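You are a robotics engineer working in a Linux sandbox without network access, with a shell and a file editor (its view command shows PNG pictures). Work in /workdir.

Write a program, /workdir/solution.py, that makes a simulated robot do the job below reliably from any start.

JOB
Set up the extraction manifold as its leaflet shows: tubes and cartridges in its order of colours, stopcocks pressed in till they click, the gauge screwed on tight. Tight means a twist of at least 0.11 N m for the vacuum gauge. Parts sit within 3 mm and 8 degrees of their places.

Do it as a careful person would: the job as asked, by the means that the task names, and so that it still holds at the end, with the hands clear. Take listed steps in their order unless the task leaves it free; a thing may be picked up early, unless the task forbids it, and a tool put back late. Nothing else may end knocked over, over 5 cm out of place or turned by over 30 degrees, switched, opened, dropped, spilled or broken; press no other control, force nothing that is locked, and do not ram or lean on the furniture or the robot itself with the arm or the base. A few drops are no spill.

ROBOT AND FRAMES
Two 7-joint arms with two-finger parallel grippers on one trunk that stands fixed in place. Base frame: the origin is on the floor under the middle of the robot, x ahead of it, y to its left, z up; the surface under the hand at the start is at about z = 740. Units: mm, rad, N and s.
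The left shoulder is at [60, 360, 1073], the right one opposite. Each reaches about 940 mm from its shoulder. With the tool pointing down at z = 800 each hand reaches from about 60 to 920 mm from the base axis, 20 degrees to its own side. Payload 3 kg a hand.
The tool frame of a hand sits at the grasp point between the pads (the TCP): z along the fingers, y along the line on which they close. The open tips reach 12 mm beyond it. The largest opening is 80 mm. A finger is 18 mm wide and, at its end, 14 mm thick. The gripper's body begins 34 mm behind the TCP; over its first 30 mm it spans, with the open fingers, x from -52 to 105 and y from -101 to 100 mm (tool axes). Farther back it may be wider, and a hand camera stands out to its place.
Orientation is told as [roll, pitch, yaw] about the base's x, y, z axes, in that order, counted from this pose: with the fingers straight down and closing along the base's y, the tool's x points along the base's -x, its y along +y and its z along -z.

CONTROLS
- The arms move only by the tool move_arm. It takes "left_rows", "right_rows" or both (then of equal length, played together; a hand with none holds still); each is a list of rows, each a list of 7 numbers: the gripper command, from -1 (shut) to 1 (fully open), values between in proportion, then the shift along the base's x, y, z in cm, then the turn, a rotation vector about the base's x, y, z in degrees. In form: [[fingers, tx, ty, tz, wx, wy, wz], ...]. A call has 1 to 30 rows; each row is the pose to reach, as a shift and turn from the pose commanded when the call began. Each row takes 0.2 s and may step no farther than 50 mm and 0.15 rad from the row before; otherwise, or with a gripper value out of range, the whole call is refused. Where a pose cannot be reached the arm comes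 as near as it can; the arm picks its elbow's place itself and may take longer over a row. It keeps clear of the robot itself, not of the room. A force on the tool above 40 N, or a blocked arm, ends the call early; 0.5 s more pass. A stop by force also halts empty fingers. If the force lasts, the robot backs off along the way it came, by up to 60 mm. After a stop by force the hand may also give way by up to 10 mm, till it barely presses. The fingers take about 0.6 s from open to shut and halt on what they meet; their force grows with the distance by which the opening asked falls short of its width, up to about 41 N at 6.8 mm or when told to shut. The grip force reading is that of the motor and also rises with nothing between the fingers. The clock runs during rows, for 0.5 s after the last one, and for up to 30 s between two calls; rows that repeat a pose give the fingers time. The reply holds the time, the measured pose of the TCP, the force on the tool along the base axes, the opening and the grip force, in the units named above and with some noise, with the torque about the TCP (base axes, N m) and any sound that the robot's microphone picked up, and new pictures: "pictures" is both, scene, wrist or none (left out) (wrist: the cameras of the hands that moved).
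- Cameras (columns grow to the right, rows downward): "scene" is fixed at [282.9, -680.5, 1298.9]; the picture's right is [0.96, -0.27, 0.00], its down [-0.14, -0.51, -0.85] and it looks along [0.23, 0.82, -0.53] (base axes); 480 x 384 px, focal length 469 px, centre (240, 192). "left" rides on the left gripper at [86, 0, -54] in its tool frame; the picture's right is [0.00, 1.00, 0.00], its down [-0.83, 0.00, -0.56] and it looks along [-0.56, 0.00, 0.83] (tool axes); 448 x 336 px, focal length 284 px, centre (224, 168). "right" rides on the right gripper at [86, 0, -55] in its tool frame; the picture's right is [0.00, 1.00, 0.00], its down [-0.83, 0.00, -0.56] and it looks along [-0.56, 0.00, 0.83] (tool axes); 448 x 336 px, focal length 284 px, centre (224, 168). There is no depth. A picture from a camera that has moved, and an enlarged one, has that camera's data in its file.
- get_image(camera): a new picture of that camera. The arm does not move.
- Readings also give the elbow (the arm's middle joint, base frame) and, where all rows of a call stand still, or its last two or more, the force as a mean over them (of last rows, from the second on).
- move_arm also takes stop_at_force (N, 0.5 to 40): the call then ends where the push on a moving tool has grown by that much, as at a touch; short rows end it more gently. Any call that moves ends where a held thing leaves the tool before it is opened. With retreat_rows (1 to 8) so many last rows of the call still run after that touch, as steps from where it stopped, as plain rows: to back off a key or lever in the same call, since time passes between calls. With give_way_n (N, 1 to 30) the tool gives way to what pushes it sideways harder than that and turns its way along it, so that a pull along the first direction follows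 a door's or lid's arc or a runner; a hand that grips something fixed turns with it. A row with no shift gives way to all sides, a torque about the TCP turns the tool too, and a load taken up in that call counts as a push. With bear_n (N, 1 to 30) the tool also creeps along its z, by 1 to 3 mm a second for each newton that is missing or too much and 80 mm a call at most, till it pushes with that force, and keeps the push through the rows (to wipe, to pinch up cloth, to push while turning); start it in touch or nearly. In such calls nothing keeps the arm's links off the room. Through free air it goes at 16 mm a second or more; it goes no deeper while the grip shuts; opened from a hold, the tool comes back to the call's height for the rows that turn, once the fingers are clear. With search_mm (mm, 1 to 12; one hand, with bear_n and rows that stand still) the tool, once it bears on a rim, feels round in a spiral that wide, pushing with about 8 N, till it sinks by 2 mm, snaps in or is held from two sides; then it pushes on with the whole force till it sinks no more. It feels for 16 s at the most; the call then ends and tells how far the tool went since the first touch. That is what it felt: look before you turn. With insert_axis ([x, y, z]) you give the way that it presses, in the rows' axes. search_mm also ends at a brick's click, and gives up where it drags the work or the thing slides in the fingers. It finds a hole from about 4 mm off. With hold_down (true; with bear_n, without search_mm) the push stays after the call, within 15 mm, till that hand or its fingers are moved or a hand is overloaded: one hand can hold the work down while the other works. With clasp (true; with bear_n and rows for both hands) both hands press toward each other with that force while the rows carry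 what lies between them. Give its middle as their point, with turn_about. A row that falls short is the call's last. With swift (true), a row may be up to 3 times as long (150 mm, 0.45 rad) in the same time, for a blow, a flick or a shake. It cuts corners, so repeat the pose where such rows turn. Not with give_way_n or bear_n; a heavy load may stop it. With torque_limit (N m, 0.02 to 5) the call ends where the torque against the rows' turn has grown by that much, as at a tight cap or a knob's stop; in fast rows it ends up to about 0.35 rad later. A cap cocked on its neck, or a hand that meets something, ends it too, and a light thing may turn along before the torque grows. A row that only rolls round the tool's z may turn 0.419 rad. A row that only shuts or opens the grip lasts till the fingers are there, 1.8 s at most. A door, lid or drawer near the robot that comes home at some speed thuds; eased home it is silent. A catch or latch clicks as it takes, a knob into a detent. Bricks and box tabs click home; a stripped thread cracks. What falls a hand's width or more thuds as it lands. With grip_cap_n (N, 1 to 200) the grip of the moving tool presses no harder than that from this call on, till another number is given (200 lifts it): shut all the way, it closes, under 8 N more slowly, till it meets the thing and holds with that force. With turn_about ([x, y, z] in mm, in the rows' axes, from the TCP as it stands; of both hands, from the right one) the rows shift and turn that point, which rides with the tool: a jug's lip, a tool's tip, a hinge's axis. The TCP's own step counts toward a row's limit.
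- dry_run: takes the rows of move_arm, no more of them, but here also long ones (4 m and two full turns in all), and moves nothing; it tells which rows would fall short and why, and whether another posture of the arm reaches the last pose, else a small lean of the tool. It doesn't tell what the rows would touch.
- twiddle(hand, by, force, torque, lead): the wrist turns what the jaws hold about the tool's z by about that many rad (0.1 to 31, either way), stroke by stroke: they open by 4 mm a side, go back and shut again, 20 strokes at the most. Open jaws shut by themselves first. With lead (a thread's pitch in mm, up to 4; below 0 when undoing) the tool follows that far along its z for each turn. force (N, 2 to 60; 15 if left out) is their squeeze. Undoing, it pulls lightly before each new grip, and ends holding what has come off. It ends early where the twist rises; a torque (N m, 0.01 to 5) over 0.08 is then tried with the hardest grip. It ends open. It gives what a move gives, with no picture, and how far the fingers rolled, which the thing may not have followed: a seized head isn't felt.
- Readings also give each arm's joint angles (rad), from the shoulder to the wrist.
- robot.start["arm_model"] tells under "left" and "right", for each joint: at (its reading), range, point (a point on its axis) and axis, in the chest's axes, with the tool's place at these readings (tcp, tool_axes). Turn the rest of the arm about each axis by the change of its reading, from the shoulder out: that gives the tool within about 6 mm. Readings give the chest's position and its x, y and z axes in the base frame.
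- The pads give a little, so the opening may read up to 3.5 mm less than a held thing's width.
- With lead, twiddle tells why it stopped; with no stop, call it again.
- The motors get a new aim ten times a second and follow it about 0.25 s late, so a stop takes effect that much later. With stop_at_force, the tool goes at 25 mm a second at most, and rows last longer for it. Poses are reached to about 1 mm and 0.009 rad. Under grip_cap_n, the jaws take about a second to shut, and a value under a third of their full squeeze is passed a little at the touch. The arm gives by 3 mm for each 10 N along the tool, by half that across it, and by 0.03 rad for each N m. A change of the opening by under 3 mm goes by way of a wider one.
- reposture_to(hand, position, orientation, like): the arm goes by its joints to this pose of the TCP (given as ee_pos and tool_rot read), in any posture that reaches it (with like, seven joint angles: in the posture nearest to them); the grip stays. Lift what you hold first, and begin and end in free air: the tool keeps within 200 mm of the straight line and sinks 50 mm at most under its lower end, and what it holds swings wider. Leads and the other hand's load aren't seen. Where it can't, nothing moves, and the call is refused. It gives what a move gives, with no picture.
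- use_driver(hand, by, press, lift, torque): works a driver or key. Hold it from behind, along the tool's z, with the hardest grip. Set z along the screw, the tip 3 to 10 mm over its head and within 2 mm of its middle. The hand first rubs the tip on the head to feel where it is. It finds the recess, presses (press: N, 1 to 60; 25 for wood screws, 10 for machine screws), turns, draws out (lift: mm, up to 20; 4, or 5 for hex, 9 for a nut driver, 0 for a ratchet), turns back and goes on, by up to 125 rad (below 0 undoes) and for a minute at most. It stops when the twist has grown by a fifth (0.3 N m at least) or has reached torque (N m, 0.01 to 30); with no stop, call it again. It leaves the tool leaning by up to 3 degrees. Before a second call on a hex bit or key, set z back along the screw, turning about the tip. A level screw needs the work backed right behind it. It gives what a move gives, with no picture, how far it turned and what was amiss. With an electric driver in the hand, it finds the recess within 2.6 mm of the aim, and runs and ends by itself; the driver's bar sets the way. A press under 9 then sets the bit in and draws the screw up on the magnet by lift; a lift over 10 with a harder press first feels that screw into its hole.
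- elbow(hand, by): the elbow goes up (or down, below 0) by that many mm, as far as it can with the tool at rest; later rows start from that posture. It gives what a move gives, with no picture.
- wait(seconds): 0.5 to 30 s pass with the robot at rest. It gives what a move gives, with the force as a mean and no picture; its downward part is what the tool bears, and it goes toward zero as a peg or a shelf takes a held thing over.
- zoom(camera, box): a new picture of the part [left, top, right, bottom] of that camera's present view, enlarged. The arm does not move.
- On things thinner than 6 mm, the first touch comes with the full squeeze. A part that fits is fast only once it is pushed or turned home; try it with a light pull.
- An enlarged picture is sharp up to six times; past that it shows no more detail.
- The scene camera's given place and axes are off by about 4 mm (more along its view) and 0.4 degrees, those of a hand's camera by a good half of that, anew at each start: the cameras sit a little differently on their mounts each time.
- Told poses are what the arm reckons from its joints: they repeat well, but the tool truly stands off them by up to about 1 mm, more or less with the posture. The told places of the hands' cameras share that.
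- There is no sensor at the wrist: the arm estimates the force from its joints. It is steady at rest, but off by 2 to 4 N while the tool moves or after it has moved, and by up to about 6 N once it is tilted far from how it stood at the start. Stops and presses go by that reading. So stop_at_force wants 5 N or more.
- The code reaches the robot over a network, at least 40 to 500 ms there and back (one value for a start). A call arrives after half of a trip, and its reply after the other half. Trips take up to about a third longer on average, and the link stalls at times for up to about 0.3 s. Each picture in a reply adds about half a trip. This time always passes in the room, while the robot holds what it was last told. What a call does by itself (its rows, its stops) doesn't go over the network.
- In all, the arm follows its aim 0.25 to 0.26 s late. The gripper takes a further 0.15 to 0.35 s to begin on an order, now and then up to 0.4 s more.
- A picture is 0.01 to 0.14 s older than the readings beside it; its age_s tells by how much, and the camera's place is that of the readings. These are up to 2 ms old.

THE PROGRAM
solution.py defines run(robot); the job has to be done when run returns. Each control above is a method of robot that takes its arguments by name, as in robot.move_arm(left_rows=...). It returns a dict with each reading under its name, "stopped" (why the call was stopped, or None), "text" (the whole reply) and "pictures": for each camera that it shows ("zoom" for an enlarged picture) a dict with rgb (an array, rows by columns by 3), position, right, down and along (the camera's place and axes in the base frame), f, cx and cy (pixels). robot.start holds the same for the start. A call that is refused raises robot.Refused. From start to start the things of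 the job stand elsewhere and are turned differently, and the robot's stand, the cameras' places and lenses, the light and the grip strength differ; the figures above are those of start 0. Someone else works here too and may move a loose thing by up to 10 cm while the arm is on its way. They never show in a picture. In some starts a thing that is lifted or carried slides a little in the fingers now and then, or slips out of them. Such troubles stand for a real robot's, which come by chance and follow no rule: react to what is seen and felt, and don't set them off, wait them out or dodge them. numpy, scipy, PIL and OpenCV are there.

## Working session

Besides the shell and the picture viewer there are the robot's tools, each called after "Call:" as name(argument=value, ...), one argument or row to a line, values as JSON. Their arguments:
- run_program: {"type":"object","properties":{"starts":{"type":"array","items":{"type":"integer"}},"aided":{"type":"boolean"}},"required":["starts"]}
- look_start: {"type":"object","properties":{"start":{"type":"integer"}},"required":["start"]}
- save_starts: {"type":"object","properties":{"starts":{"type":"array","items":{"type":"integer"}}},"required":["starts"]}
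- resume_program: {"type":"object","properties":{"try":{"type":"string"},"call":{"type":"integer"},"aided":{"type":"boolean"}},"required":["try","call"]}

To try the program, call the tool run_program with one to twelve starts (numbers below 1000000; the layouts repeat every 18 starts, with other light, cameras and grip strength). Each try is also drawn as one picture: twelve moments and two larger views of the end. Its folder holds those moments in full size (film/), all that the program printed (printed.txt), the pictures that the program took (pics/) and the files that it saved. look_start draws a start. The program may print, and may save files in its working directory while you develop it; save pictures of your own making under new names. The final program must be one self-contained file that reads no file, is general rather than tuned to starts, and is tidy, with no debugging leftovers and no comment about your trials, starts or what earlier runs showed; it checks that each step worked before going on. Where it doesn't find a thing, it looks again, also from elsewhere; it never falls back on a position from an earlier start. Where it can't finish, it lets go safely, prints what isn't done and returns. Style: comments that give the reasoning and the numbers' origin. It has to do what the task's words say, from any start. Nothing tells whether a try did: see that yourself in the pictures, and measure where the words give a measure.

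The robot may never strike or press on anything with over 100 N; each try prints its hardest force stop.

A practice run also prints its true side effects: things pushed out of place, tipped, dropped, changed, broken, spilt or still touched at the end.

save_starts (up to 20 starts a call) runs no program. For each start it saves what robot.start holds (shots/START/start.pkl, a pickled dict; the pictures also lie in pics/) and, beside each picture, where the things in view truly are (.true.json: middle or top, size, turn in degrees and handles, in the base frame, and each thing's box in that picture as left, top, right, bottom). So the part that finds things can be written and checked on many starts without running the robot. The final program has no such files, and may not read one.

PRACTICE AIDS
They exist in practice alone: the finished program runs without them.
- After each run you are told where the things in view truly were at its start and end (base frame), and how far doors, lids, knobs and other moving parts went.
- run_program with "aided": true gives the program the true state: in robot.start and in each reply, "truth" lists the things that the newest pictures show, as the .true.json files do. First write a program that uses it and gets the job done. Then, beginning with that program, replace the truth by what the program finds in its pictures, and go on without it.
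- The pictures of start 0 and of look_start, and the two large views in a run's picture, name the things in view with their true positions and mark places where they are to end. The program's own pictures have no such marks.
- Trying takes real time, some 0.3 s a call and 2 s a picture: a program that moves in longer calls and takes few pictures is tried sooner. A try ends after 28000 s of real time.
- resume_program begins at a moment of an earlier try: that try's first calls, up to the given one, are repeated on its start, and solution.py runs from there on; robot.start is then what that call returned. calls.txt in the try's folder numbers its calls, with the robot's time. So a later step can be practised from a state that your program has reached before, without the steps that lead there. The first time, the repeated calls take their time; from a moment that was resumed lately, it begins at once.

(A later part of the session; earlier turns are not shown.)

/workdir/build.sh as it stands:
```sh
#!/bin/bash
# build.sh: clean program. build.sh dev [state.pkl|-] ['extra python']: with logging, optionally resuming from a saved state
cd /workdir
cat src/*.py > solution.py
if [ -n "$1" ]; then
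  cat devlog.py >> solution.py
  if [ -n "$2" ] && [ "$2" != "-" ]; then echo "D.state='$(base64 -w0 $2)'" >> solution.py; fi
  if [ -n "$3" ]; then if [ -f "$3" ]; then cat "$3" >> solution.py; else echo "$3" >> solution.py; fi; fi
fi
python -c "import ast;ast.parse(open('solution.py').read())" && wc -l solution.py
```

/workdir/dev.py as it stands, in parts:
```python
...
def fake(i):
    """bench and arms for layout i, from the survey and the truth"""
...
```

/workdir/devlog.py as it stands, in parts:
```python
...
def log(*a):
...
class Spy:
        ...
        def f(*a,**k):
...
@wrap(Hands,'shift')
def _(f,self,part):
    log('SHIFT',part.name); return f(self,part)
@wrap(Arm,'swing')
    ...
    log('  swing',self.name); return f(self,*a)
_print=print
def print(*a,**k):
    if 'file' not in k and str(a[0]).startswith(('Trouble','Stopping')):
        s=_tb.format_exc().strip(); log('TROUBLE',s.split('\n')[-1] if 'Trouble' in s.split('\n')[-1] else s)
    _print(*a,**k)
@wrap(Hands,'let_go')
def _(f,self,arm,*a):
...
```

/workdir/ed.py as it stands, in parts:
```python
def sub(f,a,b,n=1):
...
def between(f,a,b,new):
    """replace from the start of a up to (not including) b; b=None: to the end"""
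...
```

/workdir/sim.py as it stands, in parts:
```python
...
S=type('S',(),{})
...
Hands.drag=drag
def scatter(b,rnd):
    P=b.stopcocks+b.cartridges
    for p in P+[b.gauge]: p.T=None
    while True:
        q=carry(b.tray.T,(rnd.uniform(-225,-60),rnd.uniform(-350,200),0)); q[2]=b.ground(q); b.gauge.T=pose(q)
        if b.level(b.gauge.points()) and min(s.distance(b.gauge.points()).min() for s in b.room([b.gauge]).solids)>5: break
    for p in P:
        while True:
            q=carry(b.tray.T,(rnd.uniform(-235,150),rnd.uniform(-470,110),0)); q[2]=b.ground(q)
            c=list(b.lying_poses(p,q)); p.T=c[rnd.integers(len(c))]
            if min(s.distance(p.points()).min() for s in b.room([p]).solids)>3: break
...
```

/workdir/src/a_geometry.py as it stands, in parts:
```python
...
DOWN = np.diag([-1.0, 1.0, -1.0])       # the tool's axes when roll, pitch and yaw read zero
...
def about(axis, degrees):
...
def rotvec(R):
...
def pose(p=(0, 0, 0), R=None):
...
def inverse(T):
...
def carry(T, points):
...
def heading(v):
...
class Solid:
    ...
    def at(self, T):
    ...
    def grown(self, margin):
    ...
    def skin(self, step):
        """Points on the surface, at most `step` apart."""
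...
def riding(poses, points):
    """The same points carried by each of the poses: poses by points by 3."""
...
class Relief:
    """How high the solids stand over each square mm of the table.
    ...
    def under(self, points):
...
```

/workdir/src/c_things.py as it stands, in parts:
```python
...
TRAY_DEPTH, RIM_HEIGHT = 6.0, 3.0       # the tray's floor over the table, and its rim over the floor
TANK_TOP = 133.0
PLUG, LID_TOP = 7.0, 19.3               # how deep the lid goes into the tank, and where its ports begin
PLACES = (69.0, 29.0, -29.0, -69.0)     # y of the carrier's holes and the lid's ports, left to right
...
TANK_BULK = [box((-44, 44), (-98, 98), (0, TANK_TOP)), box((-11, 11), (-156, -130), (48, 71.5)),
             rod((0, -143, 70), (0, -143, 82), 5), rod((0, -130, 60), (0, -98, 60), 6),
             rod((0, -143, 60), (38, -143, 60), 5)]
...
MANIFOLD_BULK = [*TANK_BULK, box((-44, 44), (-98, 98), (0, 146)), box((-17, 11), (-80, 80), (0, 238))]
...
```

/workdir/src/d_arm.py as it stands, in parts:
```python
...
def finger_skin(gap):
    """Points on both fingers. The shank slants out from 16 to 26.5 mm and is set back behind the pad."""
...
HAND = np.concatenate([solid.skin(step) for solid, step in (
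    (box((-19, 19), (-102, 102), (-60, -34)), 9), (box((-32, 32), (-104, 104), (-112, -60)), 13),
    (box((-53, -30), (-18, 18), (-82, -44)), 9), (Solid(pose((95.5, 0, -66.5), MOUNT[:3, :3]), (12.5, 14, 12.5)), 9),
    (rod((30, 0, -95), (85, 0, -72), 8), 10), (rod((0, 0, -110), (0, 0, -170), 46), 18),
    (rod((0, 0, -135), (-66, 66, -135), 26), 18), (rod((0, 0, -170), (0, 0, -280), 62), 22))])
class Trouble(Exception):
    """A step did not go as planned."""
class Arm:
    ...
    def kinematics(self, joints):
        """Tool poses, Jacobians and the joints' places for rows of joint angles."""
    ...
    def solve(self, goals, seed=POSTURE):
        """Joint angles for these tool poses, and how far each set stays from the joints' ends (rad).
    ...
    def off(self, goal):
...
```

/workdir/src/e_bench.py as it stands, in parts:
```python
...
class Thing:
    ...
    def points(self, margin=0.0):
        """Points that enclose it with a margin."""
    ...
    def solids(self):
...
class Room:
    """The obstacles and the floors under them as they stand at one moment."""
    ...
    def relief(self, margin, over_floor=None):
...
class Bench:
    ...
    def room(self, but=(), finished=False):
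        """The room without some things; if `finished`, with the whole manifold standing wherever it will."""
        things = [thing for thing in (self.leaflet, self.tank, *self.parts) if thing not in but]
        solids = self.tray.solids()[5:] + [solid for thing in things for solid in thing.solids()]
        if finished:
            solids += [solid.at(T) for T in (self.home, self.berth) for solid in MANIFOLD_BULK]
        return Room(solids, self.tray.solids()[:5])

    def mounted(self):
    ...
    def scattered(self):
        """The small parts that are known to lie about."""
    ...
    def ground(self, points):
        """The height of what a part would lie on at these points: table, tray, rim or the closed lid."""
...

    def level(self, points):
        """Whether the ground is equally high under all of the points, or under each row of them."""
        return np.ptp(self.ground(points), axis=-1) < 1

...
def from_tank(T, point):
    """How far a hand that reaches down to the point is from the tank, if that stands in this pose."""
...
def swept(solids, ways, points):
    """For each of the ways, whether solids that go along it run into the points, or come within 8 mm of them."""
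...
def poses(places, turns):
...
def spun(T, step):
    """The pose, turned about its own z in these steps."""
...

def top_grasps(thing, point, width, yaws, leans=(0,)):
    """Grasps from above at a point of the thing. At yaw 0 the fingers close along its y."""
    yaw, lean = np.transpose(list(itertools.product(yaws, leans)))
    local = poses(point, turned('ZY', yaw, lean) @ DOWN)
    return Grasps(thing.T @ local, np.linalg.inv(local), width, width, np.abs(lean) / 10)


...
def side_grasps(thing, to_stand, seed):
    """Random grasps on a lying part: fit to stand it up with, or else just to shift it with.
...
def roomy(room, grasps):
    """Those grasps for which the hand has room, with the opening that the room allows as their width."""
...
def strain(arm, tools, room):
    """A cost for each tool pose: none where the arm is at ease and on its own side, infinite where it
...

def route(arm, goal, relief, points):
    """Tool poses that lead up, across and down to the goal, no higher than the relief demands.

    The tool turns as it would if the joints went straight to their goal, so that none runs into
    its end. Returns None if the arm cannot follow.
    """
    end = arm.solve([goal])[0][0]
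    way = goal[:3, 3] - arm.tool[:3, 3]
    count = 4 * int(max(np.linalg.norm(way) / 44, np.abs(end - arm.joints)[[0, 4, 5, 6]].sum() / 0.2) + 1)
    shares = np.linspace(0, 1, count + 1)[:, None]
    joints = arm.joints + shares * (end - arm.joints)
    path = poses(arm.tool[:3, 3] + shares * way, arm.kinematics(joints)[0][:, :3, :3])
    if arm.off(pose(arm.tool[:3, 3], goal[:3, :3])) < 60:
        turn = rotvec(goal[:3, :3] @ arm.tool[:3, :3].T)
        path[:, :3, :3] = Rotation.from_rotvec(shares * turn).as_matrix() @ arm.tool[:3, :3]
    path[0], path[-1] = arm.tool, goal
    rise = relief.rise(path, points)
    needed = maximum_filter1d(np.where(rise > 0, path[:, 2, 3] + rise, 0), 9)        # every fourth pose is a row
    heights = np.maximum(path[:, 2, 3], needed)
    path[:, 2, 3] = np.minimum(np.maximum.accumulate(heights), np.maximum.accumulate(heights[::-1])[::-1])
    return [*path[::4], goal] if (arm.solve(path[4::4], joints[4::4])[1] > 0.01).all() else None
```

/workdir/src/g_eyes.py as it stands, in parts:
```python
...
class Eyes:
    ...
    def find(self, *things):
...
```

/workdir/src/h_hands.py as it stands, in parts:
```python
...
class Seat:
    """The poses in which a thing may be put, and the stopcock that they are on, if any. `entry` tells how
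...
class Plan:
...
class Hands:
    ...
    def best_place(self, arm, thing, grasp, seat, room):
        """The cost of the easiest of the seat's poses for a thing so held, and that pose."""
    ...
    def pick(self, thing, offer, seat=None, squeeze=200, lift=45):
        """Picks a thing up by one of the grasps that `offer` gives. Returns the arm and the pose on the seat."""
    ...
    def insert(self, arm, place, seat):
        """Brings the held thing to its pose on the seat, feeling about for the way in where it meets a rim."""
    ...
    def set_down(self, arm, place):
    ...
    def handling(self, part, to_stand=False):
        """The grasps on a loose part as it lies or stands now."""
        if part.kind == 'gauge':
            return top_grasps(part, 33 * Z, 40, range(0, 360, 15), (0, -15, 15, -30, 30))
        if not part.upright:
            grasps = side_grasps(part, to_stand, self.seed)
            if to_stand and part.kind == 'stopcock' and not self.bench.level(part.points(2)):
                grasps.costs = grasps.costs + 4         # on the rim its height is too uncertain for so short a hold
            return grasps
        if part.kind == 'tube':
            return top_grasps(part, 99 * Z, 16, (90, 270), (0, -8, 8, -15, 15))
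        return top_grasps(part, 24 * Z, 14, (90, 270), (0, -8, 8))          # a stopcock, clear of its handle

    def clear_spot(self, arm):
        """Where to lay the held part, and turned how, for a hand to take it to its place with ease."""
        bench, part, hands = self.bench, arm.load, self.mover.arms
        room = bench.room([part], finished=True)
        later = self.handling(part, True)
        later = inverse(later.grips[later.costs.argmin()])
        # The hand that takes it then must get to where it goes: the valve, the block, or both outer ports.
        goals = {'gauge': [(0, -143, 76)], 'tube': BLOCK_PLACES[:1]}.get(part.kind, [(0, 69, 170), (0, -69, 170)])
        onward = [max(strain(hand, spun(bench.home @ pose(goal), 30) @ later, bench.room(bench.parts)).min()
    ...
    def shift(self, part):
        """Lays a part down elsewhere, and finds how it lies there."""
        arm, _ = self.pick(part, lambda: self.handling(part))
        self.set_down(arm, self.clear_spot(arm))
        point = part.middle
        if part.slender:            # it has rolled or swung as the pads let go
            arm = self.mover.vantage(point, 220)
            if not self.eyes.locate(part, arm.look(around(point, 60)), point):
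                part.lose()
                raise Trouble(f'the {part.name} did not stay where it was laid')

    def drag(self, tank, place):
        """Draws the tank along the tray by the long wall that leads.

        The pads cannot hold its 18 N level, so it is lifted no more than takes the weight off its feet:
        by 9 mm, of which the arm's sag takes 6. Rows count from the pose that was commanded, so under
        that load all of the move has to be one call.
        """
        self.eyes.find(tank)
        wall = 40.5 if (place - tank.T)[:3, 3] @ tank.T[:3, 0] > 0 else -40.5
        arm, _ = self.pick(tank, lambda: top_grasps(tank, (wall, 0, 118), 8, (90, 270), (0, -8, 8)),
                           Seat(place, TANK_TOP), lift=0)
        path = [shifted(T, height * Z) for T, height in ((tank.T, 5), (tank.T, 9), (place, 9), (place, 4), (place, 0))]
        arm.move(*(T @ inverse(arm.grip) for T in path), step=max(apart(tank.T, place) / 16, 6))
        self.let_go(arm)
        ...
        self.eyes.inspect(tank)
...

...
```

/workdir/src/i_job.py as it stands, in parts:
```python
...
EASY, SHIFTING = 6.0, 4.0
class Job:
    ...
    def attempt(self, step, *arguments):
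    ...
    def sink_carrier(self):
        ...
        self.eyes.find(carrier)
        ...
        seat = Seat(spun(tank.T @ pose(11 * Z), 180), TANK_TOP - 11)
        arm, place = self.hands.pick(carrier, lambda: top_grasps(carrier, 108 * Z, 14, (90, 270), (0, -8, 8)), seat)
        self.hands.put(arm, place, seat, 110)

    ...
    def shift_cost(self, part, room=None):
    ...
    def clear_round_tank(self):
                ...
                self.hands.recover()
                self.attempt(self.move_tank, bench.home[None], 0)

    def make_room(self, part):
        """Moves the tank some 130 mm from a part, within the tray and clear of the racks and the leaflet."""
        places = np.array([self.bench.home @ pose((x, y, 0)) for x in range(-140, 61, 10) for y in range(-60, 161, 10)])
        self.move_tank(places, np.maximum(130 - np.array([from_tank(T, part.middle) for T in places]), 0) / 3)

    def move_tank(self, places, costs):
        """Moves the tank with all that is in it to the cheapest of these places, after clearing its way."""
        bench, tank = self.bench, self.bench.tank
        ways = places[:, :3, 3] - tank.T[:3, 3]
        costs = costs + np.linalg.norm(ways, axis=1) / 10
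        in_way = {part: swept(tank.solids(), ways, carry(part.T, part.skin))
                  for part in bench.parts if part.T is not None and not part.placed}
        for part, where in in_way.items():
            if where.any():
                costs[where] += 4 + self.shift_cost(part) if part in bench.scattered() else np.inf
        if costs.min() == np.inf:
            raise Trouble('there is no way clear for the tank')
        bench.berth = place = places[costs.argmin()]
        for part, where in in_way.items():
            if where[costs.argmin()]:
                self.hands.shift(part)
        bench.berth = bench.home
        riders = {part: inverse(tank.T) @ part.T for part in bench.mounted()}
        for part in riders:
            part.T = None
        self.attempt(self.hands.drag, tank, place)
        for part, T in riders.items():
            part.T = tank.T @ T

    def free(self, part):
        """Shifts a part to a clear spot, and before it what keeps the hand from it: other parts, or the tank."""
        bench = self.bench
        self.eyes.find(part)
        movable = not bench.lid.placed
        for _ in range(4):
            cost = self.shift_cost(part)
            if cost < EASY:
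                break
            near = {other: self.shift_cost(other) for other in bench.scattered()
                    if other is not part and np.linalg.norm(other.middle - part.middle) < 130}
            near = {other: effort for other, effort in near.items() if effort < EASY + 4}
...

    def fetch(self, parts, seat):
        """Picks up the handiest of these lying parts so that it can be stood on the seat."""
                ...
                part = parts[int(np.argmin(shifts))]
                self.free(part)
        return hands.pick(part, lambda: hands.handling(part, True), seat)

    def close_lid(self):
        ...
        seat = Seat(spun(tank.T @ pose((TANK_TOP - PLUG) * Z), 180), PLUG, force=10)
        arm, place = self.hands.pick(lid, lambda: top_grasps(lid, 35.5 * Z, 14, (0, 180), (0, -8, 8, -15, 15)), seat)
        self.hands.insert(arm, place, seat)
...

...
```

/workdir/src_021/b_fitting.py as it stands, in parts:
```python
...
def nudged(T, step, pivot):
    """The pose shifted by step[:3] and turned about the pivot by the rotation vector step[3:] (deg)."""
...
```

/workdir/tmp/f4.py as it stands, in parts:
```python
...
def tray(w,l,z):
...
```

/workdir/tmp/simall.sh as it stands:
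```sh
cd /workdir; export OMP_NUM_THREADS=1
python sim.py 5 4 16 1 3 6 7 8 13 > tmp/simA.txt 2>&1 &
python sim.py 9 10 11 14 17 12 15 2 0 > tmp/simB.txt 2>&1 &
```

```bash
cd /workdir && python - <<'E'
from ed import *
sub('i',"""        arm, place = self.hands.pick(carrier, lambda: top_grasps(carrier, 108 * Z, 14, (90, 270), (0, -8, 8)), seat)
""","""        arm, place = self.hands.pick(carrier, lambda: top_grasps(carrier, 108 * Z, 14, (90, 270), LEANS), seat)
""")
sub('i',"top_grasps(lid, 35.5 * Z, 14, (0, 180), (0, -8, 8, -15, 15))","top_grasps(lid, 35.5 * Z, 14, (0, 180), LEANS)")
sub('e',"def top_grasps(thing, point, width, yaws, leans=(0,)):","""LEANS = (0, -8, 8, -15, 15, -25, 25)


def top_grasps(thing, point, width, yaws, leans):""")
sub('h',"top_grasps(part, 33 * Z, 40, range(0, 360, 15), (0, -15, 15, -30, 30))","top_grasps(part, 33 * Z, 40, range(0, 360, 15), LEANS)")
sub('h',"(90, 270), (0, -8, 8, -15, 15))","(90, 270), LEANS[:5])")
sub('h',"top_grasps(part, 24 * Z, 14, (90, 270), (0, -8, 8))","top_grasps(part, 24 * Z, 14, (90, 270), LEANS[:3])")
sub('h',"""        arm, _ = self.pick(tank, lambda: top_grasps(tank, (wall, 0, 118), 8, (90, 270), (0, -8, 8)),
                           Seat(place, TANK_TOP), lift=0)""","""        arm, _ = self.pick(tank, lambda: top_grasps(tank, (wall, 0, 118), 8, (90, 270), LEANS[:5]),
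                           Seat(place, TANK_TOP), lift=0)""")
between('e',"def route(arm, goal, relief, points):",None,'''def route(arm, goal, relief, points):
    """Tool poses that lead up, across and down to the goal, no higher than the relief demands.

    The tool turns as it would if the joints went straight to their goal, so that none runs into its
    end. If the arm cannot do that along a straight line, the tool also bends its way as they would
    have it. Returns None if the arm cannot follow either.
    """
    end = arm.solve([goal])[0][0]
    way = goal[:3, 3] - arm.tool[:3, 3]
    count = 4 * int(max(np.linalg.norm(way) / 44, np.abs(end - arm.joints)[[0, 4, 5, 6]].sum() / 0.2) + 1)
    shares = np.linspace(0, 1, count + 1)[:, None]
    joints = arm.joints + shares * (end - arm.joints)
    bent = arm.kinematics(joints)[0]
    straight = poses(arm.tool[:3, 3] + shares * way, bent[:, :3, :3])
    if arm.off(pose(arm.tool[:3, 3], goal[:3, :3])) < 60:
        turn = rotvec(goal[:3, :3] @ arm.tool[:3, :3].T)
        straight[:, :3, :3] = Rotation.from_rotvec(shares * turn).as_matrix() @ arm.tool[:3, :3]
    for path in (straight, bent):
        path[0], path[-1] = arm.tool, goal
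        rise = relief.rise(path, points)
        needed = maximum_filter1d(np.where(rise > 0, path[:, 2, 3] + rise, 0), 9)       # every fourth pose is a row
        heights = np.maximum(path[:, 2, 3], needed)
        path[:, 2, 3] = np.minimum(np.maximum.accumulate(heights), np.maximum.accumulate(heights[::-1])[::-1])
        if (arm.solve(path[4::4], joints[4::4])[1] > 0.01).all():
            return [*path[::4], goal]
    return None
''')
s=open('sim.py').read()
s=s.replace("def scatter(","""_print=print
def print(*a,**k):
    if str(a[0]).startswith('Trouble'):
        fr=traceback.extract_tb(sys.exc_info()[2]); S.notes.append('!!'+str(a[0])[9:]+'<'+'/'.join(f.name for f in fr[1:])+'>'+str([(p.name[:3],*map(int,(p.middle-S.b.tray.T[:3,3])[:2]),round(heading(p.T[:3,2]))) for p in S.b.scattered()]).replace(' ',''))
    else: _print(*a,**k)
def scatter(""")
open('sim.py','w').write(s)
E
sleep 330; cat tmp/simA.txt tmp/simB.txt | grep -v "^[459] \|^1[01467] "
```

```text
Trouble: the right hand cannot get where it should.
Trouble: no hand has room to take the red cartridge.
Trouble: no hand has room to take the red cartridge.
1 [550. 108.] ok cpu 199 t 847 carrL4 DRAG[60. 10.] tankL2 ~cR5 DRAG[0. 0.] tankL2 ~sR2 sR2 ~sR4 sR3 ~sR5 sR5 ~sL5 sL2 cR2 cR6 cL5 ~cL11 cL7 gaugR6
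Trouble: no hand has room to take the carrier.
Trouble: no hand has room to take the carrier.
Trouble: no hand has room to take the carrier.
Trouble: no hand has room to take the carrier.
Trouble: no hand has room to take the carrier.
3 [500.  58.] FAIL it went wrong 5 times over [('stopcock', array([-222.,  -81.]), 65), ('stopcock', array([ 133., -348.]), -86), ('stopcock', array([ -85., -385.]), -93), ('stopcock', array([ -90., -335.]), -105), ('red cartridge', array([  12., -202.]), -111), ('yellow cartridge', array([-156., -385.]), 170), ('green cartridge', array([-259., -367.]), 129), ('blue cartridge', array([ 123., -405.]), 94), ('gauge', array([-145.,  -28.]), 58)] cpu 4 t 16
Trouble: the right hand cannot get where it should.
6 [600. 108.] ok cpu 198 t 811 DRAG[-60. -60.] tankL2 ~sL2 DRAG[0. 0.] tankL2 sL2 sR10 ~sR6 sR4 ~sR6 sR2 cL7 cR4 cL3 ~cR3 norouter[420.  63. 883.][ 0.3 -0.5 -0.8]->[429.  22. 826.][ 0.4  0.2 -0.9] norouter[ 330. -560. 1130.][ 0.  0. -1.]->[429.  22. 826.][ 0.4  0.2 -0.9] ~cL3 cR2 gaugR3
7 [600. 158.] ok cpu 117 t 729 sR6 sR8 ~sL4 sR4 ~cR2 ~sR4 sR2 cL2 cR6 cR6 cR6 gaugL4
Trouble: no hand has room to take the green cartridge.
Trouble: no hand has room to take the green cartridge.
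Trouble: no hand has room to take the green cartridge.
Trouble: no hand has room to take the green cartridge.
Trouble: no hand has room to take the green cartridge.
8 [650.  58.] FAIL it went wrong 5 times over [('stopcock', array([  80., -460.]), 80), ('stopcock', array([  89., -272.]), -160), ('stopcock', array([-117.,  -49.]), -131), ('stopcock', array([ 127., -278.]), 106), ('red cartridge', array([-160.,  120.]), 80), ('yellow cartridge', array([-82., -89.]), -139), ('green cartridge', array([97., 43.]), 20), ('blue cartridge', array([ 139., -250.]), -30), ('gauge', array([-110.,   24.]), 76)] cpu 209 t 363 ~cL5 DRAG[ 0. 20.] tankL2 ~sR6 DRAG[ 0. 20.] tankL2 DRAG[ 0. 20.] tankL2 DRAG[ 0. 20.] tankL2 DRAG[ 0. 20.] tankL2 DRAG[ 0. 20.] tankL2 DRAG[0. 0.] tankL2
Trouble: no hand has room to take the carrier.
Trouble: no hand has room to take the carrier.
Trouble: no hand has room to take the carrier.
Trouble: no hand has room to take the carrier.
Trouble: no hand has room to take the carrier.
Trouble: no hand has room to take the stopcock.
Trouble: no hand has room to take the stopcock.
12 [600.   8.] ok cpu 188 t 810 DRAG[-100.    0.] tankL3 ~sR2 ~cR2 DRAG[0. 0.] tankL2 sR2 sR3 ~sR7 sR6 ~sR7 sR2 cR2 cR5 ~cR2 cR8 cR2 gaugR3
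Trouble: no hand has room to take the red cartridge.
Trouble: no hand has room to take the red cartridge.
Trouble: no hand has room to take the red cartridge.
Trouble: no hand has room to take the red cartridge.
Trouble: no hand has room to take the red cartridge.
15 [500. 208.] FAIL it went wrong 5 times over [('red cartridge', array([  80., -440.]), -10), ('blue cartridge', array([-161., -432.]), 161), ('gauge', array([-166.,  109.]), -22)] cpu 216 t 686 carrL6 lidL3 sR3 sL5 ~sL2 sR5 ~sL5 sL2 cR3 ~cR4 cL3 ~cR2 ~cR2 ~cR2 ~cR2 ~cR2
Trouble: no hand has room to take the stopcock.
Trouble: no hand has room to take the stopcock.
Trouble: no hand has room to take the stopcock.
Trouble: no hand has room to take the stopcock.
Trouble: no hand has room to take the stopcock.
2 [550. 108.] FAIL it went wrong 5 times over [('stopcock', array([-234.,  -99.]), -65), ('stopcock', array([ 71., -36.]), 144), ('stopcock', array([-113., -397.]), 101), ('stopcock', array([-182., -317.]), -101), ('red cartridge', array([-66.,  15.]), 60), ('yellow cartridge', array([-198., -224.]), 118), ('green cartridge', array([-79., 108.]), -6), ('blue cartridge', array([  72., -116.]), -112), ('gauge', array([-212.,   78.]), 58)] cpu 134 t 257 carrL4 DRAG[0. 0.] tankL3 DRAG[0. 0.] tankL3 DRAG[0. 0.] tankL3 DRAG[0. 0.] tankL3 DRAG[0. 0.] tankL3
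Trouble: there is no clear spot for the stopcock.
0 [550. 108.] ok cpu 220 t 850 carrL4 DRAG[-90.  40.] tankL3 ~cL2 DRAG[0. 0.] tankL2 sR8 ~sR3 sR7 ~sR6 sR6 ~sL6 sL2 ~cL10 cR3 cL6 ~cR9 cR8 cL6 gaugR4
```

```bash
cd /workdir && cat > tmp/e2.py <<'E'
import sys; sys.path.insert(0,'/workdir')
from ed import *
sub('h',"""        if part.kind == 'gauge':
            return top_grasps(part, 33 * Z""","""        if part.kind == 'lid':
            return top_grasps(part, 35.5 * Z, 14, (0, 180), LEANS)
        if part.kind == 'gauge':
            return top_grasps(part, 33 * Z""")
sub('i',"lambda: top_grasps(lid, 35.5 * Z, 14, (0, 180), LEANS), seat)","lambda: self.hands.handling(lid), seat)")
between('h',"    def clear_spot(self, arm):","        point = part.middle","""    def clear_spot(self, arm, seat):
        \"\"\"Where to lay the held part, and turned how, for a hand to take it from there to the seat with ease.\"\"\"
        bench, part, hands = self.bench, arm.load, self.mover.arms
        room = bench.room([part], finished=True)
        grasps = self.handling(part, True)
        grasp = grasps[[grasps.costs.argmin()]]
        now, later = inverse(arm.grip), inverse(grasp.grips[0])
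        onward = np.minimum([self.best_place(hand, part, grasp, seat, bench.room([part]))[0] for hand in hands], 20)
        # The tray, and the table for 180 mm on either side of it; the nearest places first.
        grid = np.stack(np.meshgrid(np.arange(-160, 81, 20), np.arange(-540, 521, 20), [0]), -1).reshape(-1, 3)
        places = carry(bench.tray.T, grid)
        places[:, 2] = bench.ground(places)
        places = places[np.argsort(np.linalg.norm(places - part.middle, axis=1))]
        held = np.r_[part.skin, carry(now, finger_skin(arm.gap + 8))]
        lowest = carry(part.T, held)[:, 2].min()
        for space, most in ((60, 3), (35, 8)):          # from all other things, and the strain that will do
            free = places[Relief([solid.grown(space) for solid in room.solids], 0).under(places) == 0]
            for lot in np.split(free, range(60, len(free), 60)):
                steps = [np.r_[(place - part.middle)[:2], place[2] + 1 - lowest, 0, 0, yaw]
                         for place in lot for yaw in range(0, 360, 30)]
                drops = np.reshape([nudged(part.T, step, part.middle) for step in steps], (-1, 4, 4))
                drops = drops[room.relief(15, 0).rise(drops, held) < 0]
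                # The ground must be level under it, and for as far as it may roll.
                drops = drops[bench.level(riding(drops, part.skin[::9])[..., None, :]
                                          + space / 4 * np.array([X, Y, -X, -Y]), (1, 2))]
                for tool in (now, later):
                    drops = drops[room.relief(15, 2).rise(drops @ tool, HAND) < 0]
                taking = [strain(hand, drops @ later, room) + cost for hand, cost in zip(hands, onward - onward.min())]
                costs = strain(arm, drops @ now, room) + np.min(taking, 0)
                if (costs < most).any():
                    return drops[(costs + np.linalg.norm(drops[:, :3, 3] - part.middle, axis=1) / 150).argmin()]
        raise Trouble(f'there is no clear spot for the {part.name}')

    def shift(self, part, seat=None):
        \"\"\"Lays a part down elsewhere, and finds how it lies there. A port stands in for a seat not yet known.\"\"\"
        goal = {'gauge': (0, -143, 76), 'lid': (0, 0, TANK_TOP)}.get(part.kind, (0, PLACES[0], 170))
        arm, _ = self.pick(part, lambda: self.handling(part))
        self.set_down(arm, self.clear_spot(arm, seat or Seat(spun(self.bench.home @ pose(goal), 30), 0)))
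""")
sub('e',"""    def level(self, points):
        \"\"\"Whether the ground is equally high under all of the points, or under each row of them.\"\"\"
        return np.ptp(self.ground(points), axis=-1) < 1""","""    def level(self, points, axis=None):
        \"\"\"Whether the ground is equally high under the points.\"\"\"
        return np.ptp(self.ground(points), axis=axis) < 1""")
between('i',"    def make_room(self, part):","    def fetch(","""    def make_room(self, part):
        \"\"\"Moves the tank as far from a part as the hand needs: on the tray, and clear of racks and leaflet.\"\"\"
        bench, tank = self.bench, self.bench.tank
        places = np.array([bench.home @ pose((x, y, 0)) for x in range(-140, 61, 10) for y in range(-60, 231, 10)])
        bare = bench.room([tank, *bench.parts])
        tools = [places @ pose((-WALL, 0, 118), about(Z, yaw) @ DOWN) for yaw in (90, 270)]
        costs = np.min([strain(arm, tool, bare) for arm in self.mover.arms for tool in tools], 0)
        costs += np.linalg.norm((places - tank.T)[:, :3, 3], axis=1) / 30
        for other, where in self.in_way(places).items():
            costs[where] += self.shift_cost(other) if other in (bench.lid, *bench.scattered()) else np.inf
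        distances = np.array([from_tank(place, part.middle) for place in places])
        best, least = None, self.shift_cost(part, Room(bare.solids + tank.solids(), bare.floors))
        for distance in (70, 100, 130, 170):
            k = np.where(distances > distance, costs, np.inf).argmin()
            if distances[k] > distance and costs[k] < np.inf:
                room = Room(bare.solids + [solid.at(places[k]) for solid in tank.bulk], bare.floors)
                cost = self.shift_cost(part, room) + costs[k] / 5
                best, least = (places[k], cost) if cost < least else (best, least)
        if best is not None:
            self.move_tank(best)

    def in_way(self, places):
        \"\"\"The loose parts that are in the tank's way to any of these places, and to which of them.\"\"\"
        tank = self.bench.tank
        hits = {part: swept(tank.solids(), (places - tank.T)[:, :3, 3], carry(part.T, part.skin))
                for part in self.bench.parts if part.T is not None and not part.placed}
        return {part: where for part, where in hits.items() if where.any()}

    def move_tank(self, place):
        \"\"\"Moves the tank with all that is in it, after clearing its way.\"\"\"
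        bench, tank = self.bench, self.bench.tank
        bench.berth = place
        for part in sorted(self.in_way(place[None]), key=self.shift_cost):
            self.hands.shift(part)
        bench.berth = bench.home
        riders = {part: inverse(tank.T) @ part.T for part in bench.mounted()}
        for part in riders:
            part.T = None
        self.attempt(self.hands.drag, tank, place)
        for part, T in riders.items():
            part.T = tank.T @ T

    def free(self, part, seat=None):
        \"\"\"Shifts a part to a clear spot, and before it what keeps the hand from it: other parts, or the tank.\"\"\"
        bench = self.bench
        self.eyes.find(part)
        movable = not bench.lid.placed
        for _ in range(4):
            cost = self.shift_cost(part)
            if cost < EASY:
                break
            near = {other: self.shift_cost(other) for other in bench.scattered()
                    if other is not part and np.linalg.norm(other.middle - part.middle) < 130}
            near = {other: effort for other, effort in near.items() if effort < 2 * EASY}
            if near and self.shift_cost(part, bench.room([part, *near])) + 2 < cost:
                self.hands.shift(min(near, key=lambda other: near[other] + np.linalg.norm(other.middle - part.middle) / 50
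                                     + min(self.shift_cost(part, bench.room([part, other])), 30)))
            elif movable and self.shift_cost(part, bench.room([part, *near, bench.tank, *bench.mounted()])) + 2 < cost:
                self.make_room(part)
                movable = False
            else:
                break
        self.hands.shift(part, seat)

""")
sub('i',"self.attempt(self.move_tank, bench.home[None], 0)","self.attempt(self.move_tank, bench.home)")
sub('i',"""                self.free(part)
        return hands.pick""","""                self.free(part, seat)
        return hands.pick""")
sub('h',"wall = 40.5 if (place - tank.T)[:3, 3] @ tank.T[:3, 0] > 0 else -40.5","wall = WALL if (place - tank.T)[:3, 3] @ tank.T[:3, 0] > 0 else -WALL")
sub('c',"TANK_TOP = 133.0\n","TANK_TOP, WALL = 133.0, 40.5            # its height, and x of the middle of its long walls\n")
sub('e',"""            solids += [solid.at(T) for T in (self.home, self.berth) for solid in MANIFOLD_BULK]""","""            way = [self.berth + share * (self.tank.T - self.berth) for share in (0, 1 / 3, 2 / 3)]
            solids += [solid.at(self.home) for solid in MANIFOLD_BULK]
            solids += [solid.at(T) for T in way for solid in TANK_BULK if self.berth is not self.home]""")
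sub('e',"if `finished`, with the whole manifold standing wherever it will.","if `finished`, with the whole manifold, and with the tank's way.")
s=open('/workdir/devlog.py').read()
s=s.replace("def _(f,self,part):\n    log('SHIFT',part.name); return f(self,part)","def _(f,self,part,*a):\n    log('SHIFT',part.name); return f(self,part,*a)")
open('/workdir/devlog.py','w').write(s)
E
python tmp/e2.py; sed -i 's/^python sim.py 5 .*/python sim.py 2 3 15 17 5 4 1 6 7 > tmp\/simA.txt 2>\&1 \&/; s/^python sim.py 9 .*/python sim.py 8 14 16 0 9 10 11 12 13 > tmp\/simB.txt 2>\&1 \&/' tmp/simall.sh; bash tmp/simall.sh; sleep 560; cat tmp/simA.txt tmp/simB.txt
```

```text
2 [550. 108.] ok cpu 213 t 863 carrL4 ~cR4 DRAG[ 10. 180.] tankL2 ~sR2 ~cL3 ~cL3 DRAG[0. 0.] tankL3 sR2 sR4 sL6 ~sL5 sL2 cR3 cR2 cL2 cL8 gaugL8
Trouble: no hand has room to take the green cartridge.
Trouble: no hand has room to take the green cartridge.
Trouble: no hand has room to take the green cartridge.
Trouble: no hand has room to take the green cartridge.
Trouble: no hand has room to take the green cartridge.
3 [500.  58.] FAIL it went wrong 5 times over [('red cartridge', array([  12., -202.]), -111), ('green cartridge', array([-259., -367.]), 129), ('blue cartridge', array([  80., -460.]), -120), ('gauge', array([-145.,  -28.]), 58)] cpu 180 t 626 carrL7 lidL3 sR7 ~sR6 sR2 ~sL8 sL2 ~cR2 ~sR5 sR2 ~cR3 cR2
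15 [500. 208.] ok cpu 159 t 707 carrL5 lidL3 sR3 sL5 ~sL2 sL2 ~sL5 sL2 cR3 ~cR4 cR3 ~cR2 cL4 cR7 gaugL10
8 [650.  58.] ok cpu 325 t 973 ~cL5 DRAG[  0. 100.] tankL2 ~sR3 DRAG[-50. 160.] tankL2 ~cL2 ~cL2 ~gaugL5 DRAG[0. 0.] tankL2 sR2 sR3 sL3 ~sR6 sR4 ~cR3 ~sR4 sR2 cL2 cL6 cL2 cR2 gaugR3
14 [500. 108.] ok cpu 157 t 757 carrL7 DRAG[60.  0.] tankL2 ~sR4 DRAG[0. 0.] tankL3 lidL3 sR2 sR2 ~sL3 sL2 ~sL4 sL2 cR3 cR8 cL4 cR7 gaugR6
```

```bash
cd /workdir; cat tmp/simA.txt tmp/simB.txt | grep -v "^Trouble" | cut -c1-700; cat tmp/simA.txt tmp/simB.txt | grep "^Trouble" | sort | uniq -c; pgrep -fa sim.py
```

```text
2 [550. 108.] ok cpu 213 t 863 carrL4 ~cR4 DRAG[ 10. 180.] tankL2 ~sR2 ~cL3 ~cL3 DRAG[0. 0.] tankL3 sR2 sR4 sL6 ~sL5 sL2 cR3 cR2 cL2 cL8 gaugL8
3 [500.  58.] FAIL it went wrong 5 times over [('red cartridge', array([  12., -202.]), -111), ('green cartridge', array([-259., -367.]), 129), ('blue cartridge', array([  80., -460.]), -120), ('gauge', array([-145.,  -28.]), 58)] cpu 180 t 626 carrL7 lidL3 sR7 ~sR6 sR2 ~sL8 sL2 ~cR2 ~sR5 sR2 ~cR3 cR2
15 [500. 208.] ok cpu 159 t 707 carrL5 lidL3 sR3 sL5 ~sL2 sL2 ~sL5 sL2 cR3 ~cR4 cR3 ~cR2 cL4 cR7 gaugL10
17 [500.   8.] ok cpu 198 t 857 carrR4 tR3 ~sL5 ~gaugL6 DRAG[-80.  10.] tankL4 ~cL2 DRAG[0. 0.] tankL3 lidL3 sL2 sR5 sR3 ~sR4 sR3 ~sR8 sR2 sR3 cR3 cL2 cL4 ~cR3 cR2 gaugL4
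5 [500. 158.] ok cpu 225 t 814 carrL6 DRAG[30.  0.] tankL3 ~cL4 ~sL5 DRAG[-60.  20.] tankL4 ~sL5 DRAG[0. 0.] tankL3 lidL3 sL2 sL2 sL7 sR5 cL7 cL2 ~cR5 cL4 cR7 gaugR5
4 [650. 158.] ok cpu 235 t 749 tL4 ~cL3 ~sL5 sL2 sR6 sL4 ~sR4 sR3 ~sL5 sR2 cL2 cR7 ~cR9 cL4 cR5 gaugR3
1 [550. 108.] ok cpu 236 t 832 carrL3 DRAG[60. 10.] tankL2 ~cR5 DRAG[0. 0.] tankL2 ~sR2 sR2 ~sR4 sR3 ~sR5 sL2 ~sL5 sL2 cR2 cR6 cL5 ~cL11 cR2 gaugR6
6 [600. 108.] ok cpu 173 t 761 DRAG[-30.   0.] tankL2 ~sL2 DRAG[0. 0.] tankL2 sL2 sR10 ~sR6 sL4 ~sR6 sR2 cL7 cR4 cL3 ~cR3 cR3 gaugR3
7 [600. 158.] ok cpu 139 t 725 sR6 sR8 ~sL4 sL3 ~cR2 ~sR4 sR2 cL2 cR6 cR6 cR6 gaugL7
8 [650.  58.] ok cpu 325 t 973 ~cL5 DRAG[  0. 100.] tankL2 ~sR3 DRAG[-50. 160.] tankL2 ~cL2 ~cL2 ~gaugL5 DRAG[0. 0.] tankL2 sR2 sR3 sL3 ~sR6 sR4 ~cR3 ~sR4 sR2 cL2 cL6 cL2 cR2 gaugR3
14 [500. 108.] ok cpu 157 t 757 carrL7 DRAG[60.  0.] tankL2 ~sR4 DRAG[0. 0.] tankL3 lidL3 sR2 sR2 ~sL3 sL2 ~sL4 sL2 cR3 cR8 cL4 cR7 gaugR6
16 [500.   8.] ok cpu 201 t 787 carrR4 tR3 DRAG[10. 90.] tankL2 ~sL4 DRAG[0. 0.] tankL3 lidL3 sL2 sL8 ~sR6 sR3 ~sR8 sR2 sR3 cR7 cR6 ~cR2 cL2 cR7 gaugR5
0 [550. 108.] ok cpu 233 t 858 carrL4 DRAG[-70.  10.] tankL3 ~cL2 DRAG[0. 0.] tankL2 sR8 ~sR3 sR7 ~sR6 sL4 ~sL6 sL2 ~cL10 cL2 cL6 ~cR9 cL2 cL6 gaugR4
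9 [500.   8.] ok cpu 266 t 778 carrR4 tR3 DRAG[40.  0.] tankL2 ~cL5 DRAG[0. 0.] tankL3 lidL3 sR3 sL4 ~sR8 sR3 ~sR9 sR2 sR3 cL4 ~cR4 cL2 cR7 cR4 gaugR6
10 [650. 108.] ok cpu 200 t 780 tL4 tR3 ~sR5 DRAG[-70. -10.] tankL2 ~cL2 DRAG[0. 0.] tankL2 sL2 sL5 ~sR3 sL2 ~sR5 sR2 sR3 cL2 cR3 cL5 cR2 gaugR3
11 [550. 108.] ok cpu 129 t 703 carrL4 ~sL6 sL3 sR3 ~sL4 sL2 ~sR4 sR2 ~cR2 cR2 ik cR8 norouter[ 626. -275.  819.][ 0.2  0.2 -1. ]->[ 626. -275.  799.][ 0.2  0.2 -1. ] ik ik ik cL4 cR2 gaugR4
12 [600.   8.] ok cpu 195 t 814 DRAG[-40.   0.] tankL2 ~sR2 ~cR4 DRAG[0. 0.] tankL2 sR2 sR3 ~sR7 sL2 ~sR7 sR2 cR2 cR5 ~cR2 cL2 cR2 gaugR3
13 [700. 108.] ok cpu 136 t 746 tR6 tR3 DRAG[-50.   0.] tankL2 ~sR4 DRAG[0. 0.] tankL2 sR2 sL3 sR4 sL4 sL4 sR6 sR4 cL4 cR2 cR5 cL6 gaugR3
      5 Trouble: no hand has room to take the green cartridge.
      2 Trouble: no hand has room to take the stopcock.
      1 Trouble: there is no clear spot for the stopcock.
```

```bash
cd /workdir && cat > tmp/d1.py <<'E'
import sys; sys.path.insert(0,'/workdir')
from dev import *
b,A,s=fake(3); p=b.cartridges[2]; room=b.room([p]); print(p.middle,heading(p.T[:3,2]))
for st in (True,False):
    g=roomy(room,side_grasps(p,st,0)); c=strain(A[1],g.tools,room); j,m=A[1].solve(g.tools); print(len(g),np.isfinite(c).sum(),np.flatnonzero(np.isfinite(c))[:10], m.max())
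    for k in np.argsort(c+g.costs)[:4]: print(k,c[k],g.costs[k],g.tools[k][:3,2],j[k])
    for k in np.argsort(-m)[:3]: print('m',k,m[k],c[k],g.costs[k],g.tools[k][:3,2],j[k])
a=A[1]
for z in (750,790,830):
  for x in (200,240,280,320):
    T=spun(pose((x,-310,z),DOWN),45); j,m=a.solve(T); print(z,x,m.round(2),j[m.argmax()])
E
python tmp/d1.py
```

```text
[ 240.99 -308.65  746.67] 129.3090628762046
352 0 [] 0.09222177962409228
0 inf 1.8604033424009956 [ 0.42 -0.51 -0.75] [ 0.61  0.24  0.09  3.03 -1.7   0.75  0.19]
1 inf 1.8955650683402385 [ 0.36 -0.43 -0.83] [ 0.49  0.2   0.07  3.04 -1.83  0.63  0.16]
2 inf 1.8984574177211564 [ 0.41 -0.5  -0.76] [ 0.59  0.24  0.09  3.03 -1.72  0.74  0.18]
3 inf 1.9109609972583 [ 0.42 -0.51 -0.75] [ 0.62  0.24  0.1   3.03 -1.67  0.75  0.19]
m 266 0.09222177962409228 inf 4.8259677139766355 [-0.   -0.09 -1.  ] [-0.05  0.26  0.06  2.94 -2.08  0.12 -0.16]
m 346 0.08665676192259752 inf 7.4550202020105285 [-0.   -0.09 -1.  ] [-0.11  0.25  0.09  2.95 -2.06  0.13  0.04]
m 270 0.08020062821587848 inf 4.853798375296124 [ 0.08 -0.1  -0.99] [-0.24  0.24  0.25  2.96 -2.24  0.21  0.02]
923 11 [448 556 576 638 721 746 762 775 822 837] 0.20270786922218598
448 2.898561709397552 3.911624759208102 [-0.49  0.53 -0.7 ] [ 0.07  0.31 -0.11  2.86  0.83  0.81 -0.05]
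576 2.673813218069051 4.44253119646665 [-0.45  0.55 -0.71] [ 0.01  0.3  -0.12  2.84  0.8   0.81 -0.04]
556 2.829799549833277 4.3559327975522475 [-0.45  0.52 -0.73] [ 0.03  0.29 -0.11  2.86  0.8   0.78  0.01]
638 3.38717374381163 4.732041014394646 [-0.46  0.45 -0.76] [ 0.14  0.26 -0.1   2.91  0.86  0.7  -0.05]
m 822 0.20270786922218598 2.4679037372767585 7.239216708484707 [-0.58  0.34 -0.74] [ 0.09  0.28 -0.09  2.83  0.55  0.77  0.  ]
m 576 0.1955089969947621 2.673813218069051 4.44253119646665 [-0.45  0.55 -0.71] [ 0.01  0.3  -0.12  2.84  0.8   0.81 -0.04]
m 556 0.18029681995276103 2.829799549833277 4.3559327975522475 [-0.45  0.52 -0.73] [ 0.03  0.29 -0.11  2.86  0.8   0.78  0.01]
750 200 [-1. -1. -1. -1. -1. -1. -1. -1.] [ 0.31 -1.73 -0.17  3.04 -0.15  1.54  0.37]
750 240 [-1. -1. -1. -1. -1. -1. -1. -1.] [ 0.28  0.24 -0.01  3.04 -0.01 -0.36  0.28]
750 280 [-1. -1. -1. -1. -1. -1. -1. -1.] [ 0.23  0.29 -0.    3.04 -0.   -0.29  0.23]
750 320 [-1.   -1.   -1.   -0.24  0.    0.   -1.   -1.  ] [ 0.3   0.31 -0.19  3.03 -0.28 -0.2  -2.74]
790 200 [-1. -1. -1. -1. -1. -1. -1. -1.] [ 0.17 -1.73 -0.18  3.04 -0.16  1.56  0.28]
790 240 [-1. -1. -1. -1. -1. -1. -1. -1.] [ 0.29 -1.73 -0.    3.04 -0.    1.42  0.28]
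790 280 [-1. -1. -1. -1. -1. -1. -1. -1.] [ 0.22 -0.07  0.    3.04 -0.01 -0.02  0.23]
790 320 [-1. -1. -1. -1. -1. -1. -1. -1.] [ 0.19  0.06  0.    3.04  0.01 -0.02  0.18]
830 200 [-1. -1. -1. -1. -1. -1. -1. -1.] [ 0.28 -1.73 -0.06  3.04 -0.06  1.57  0.32]
830 240 [-1. -1. -1. -1. -1. -1. -1. -1.] [ 0.26 -1.73 -0.01  3.04 -0.01  1.43  0.27]
830 280 [-1. -1. -1. -1. -1. -1. -1. -1.] [ 0.22 -0.52 -0.    3.04 -0.01  0.35  0.23]
830 320 [-1. -1. -1. -1. -1. -1. -1. -1.] [ 0.2  -0.21 -0.02  3.04 -0.02  0.21  0.2 ]
```

```bash
cd /workdir && python - <<'E'
from ed import *
between('h',"        grasps = roomy(room, grasps)[:80]","        return best","""        grasps = roomy(room, grasps)
        for start, hand in itertools.product(range(0, 80 if seat else len(grasps), 80), [arm] if arm else self.mover.arms):
            lot = grasps[start:start + 80]
            if not len(lot) or lot.costs[0] > best.cost - (1 if start else 0):
                break
            costs = lot.costs + strain(hand, lot.tools, room)
            if arm:
                costs += [arm.off(pose(arm.tool[:3, 3], tool[:3, :3])) / 30 for tool in lot.tools]
            for k in np.argsort(costs)[:30]:
                if costs[k] > best.cost - 0.2 or costs[k] == np.inf:
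                    break
                extra, place = self.best_place(hand, thing, lot[k:k + 1], seat, room) if seat else (0, None)
                if costs[k] + extra < best.cost:
                    best = Plan(costs[k] + extra, hand, lot[k:k + 1], place)
""")
E
export OMP_NUM_THREADS=1; (python sim.py 3 > tmp/simA.txt 2>&1 &) ; timeout 400 python sim.py 17 ; sleep 20; cat tmp/simA.txt; ./build.sh dev; cp -r src src_023
```

```text
17 [500.   8.] ok cpu 217 t 850 carrR4 tR3 ~sL5 ~gaugL6 DRAG[-80.  10.] tankL4 ~cL2 DRAG[0. 0.] tankL3 lidL3 sL2 sR5 sR3 ~sR4 sR3 ~sR7 sR2 sR3 cR3 cL2 cL4 ~cR3 cR2 gaugL4
3 [500.  58.] ok cpu 210 t 805 carrL7 lidL3 sR7 ~cR3 ~sR3 sR2 ~sR7 sL3 ~cR2 ~sR5 sR2 cR2 ~cR7 cR2 cL9 cR2 gaugR5
2190 solution.py
```

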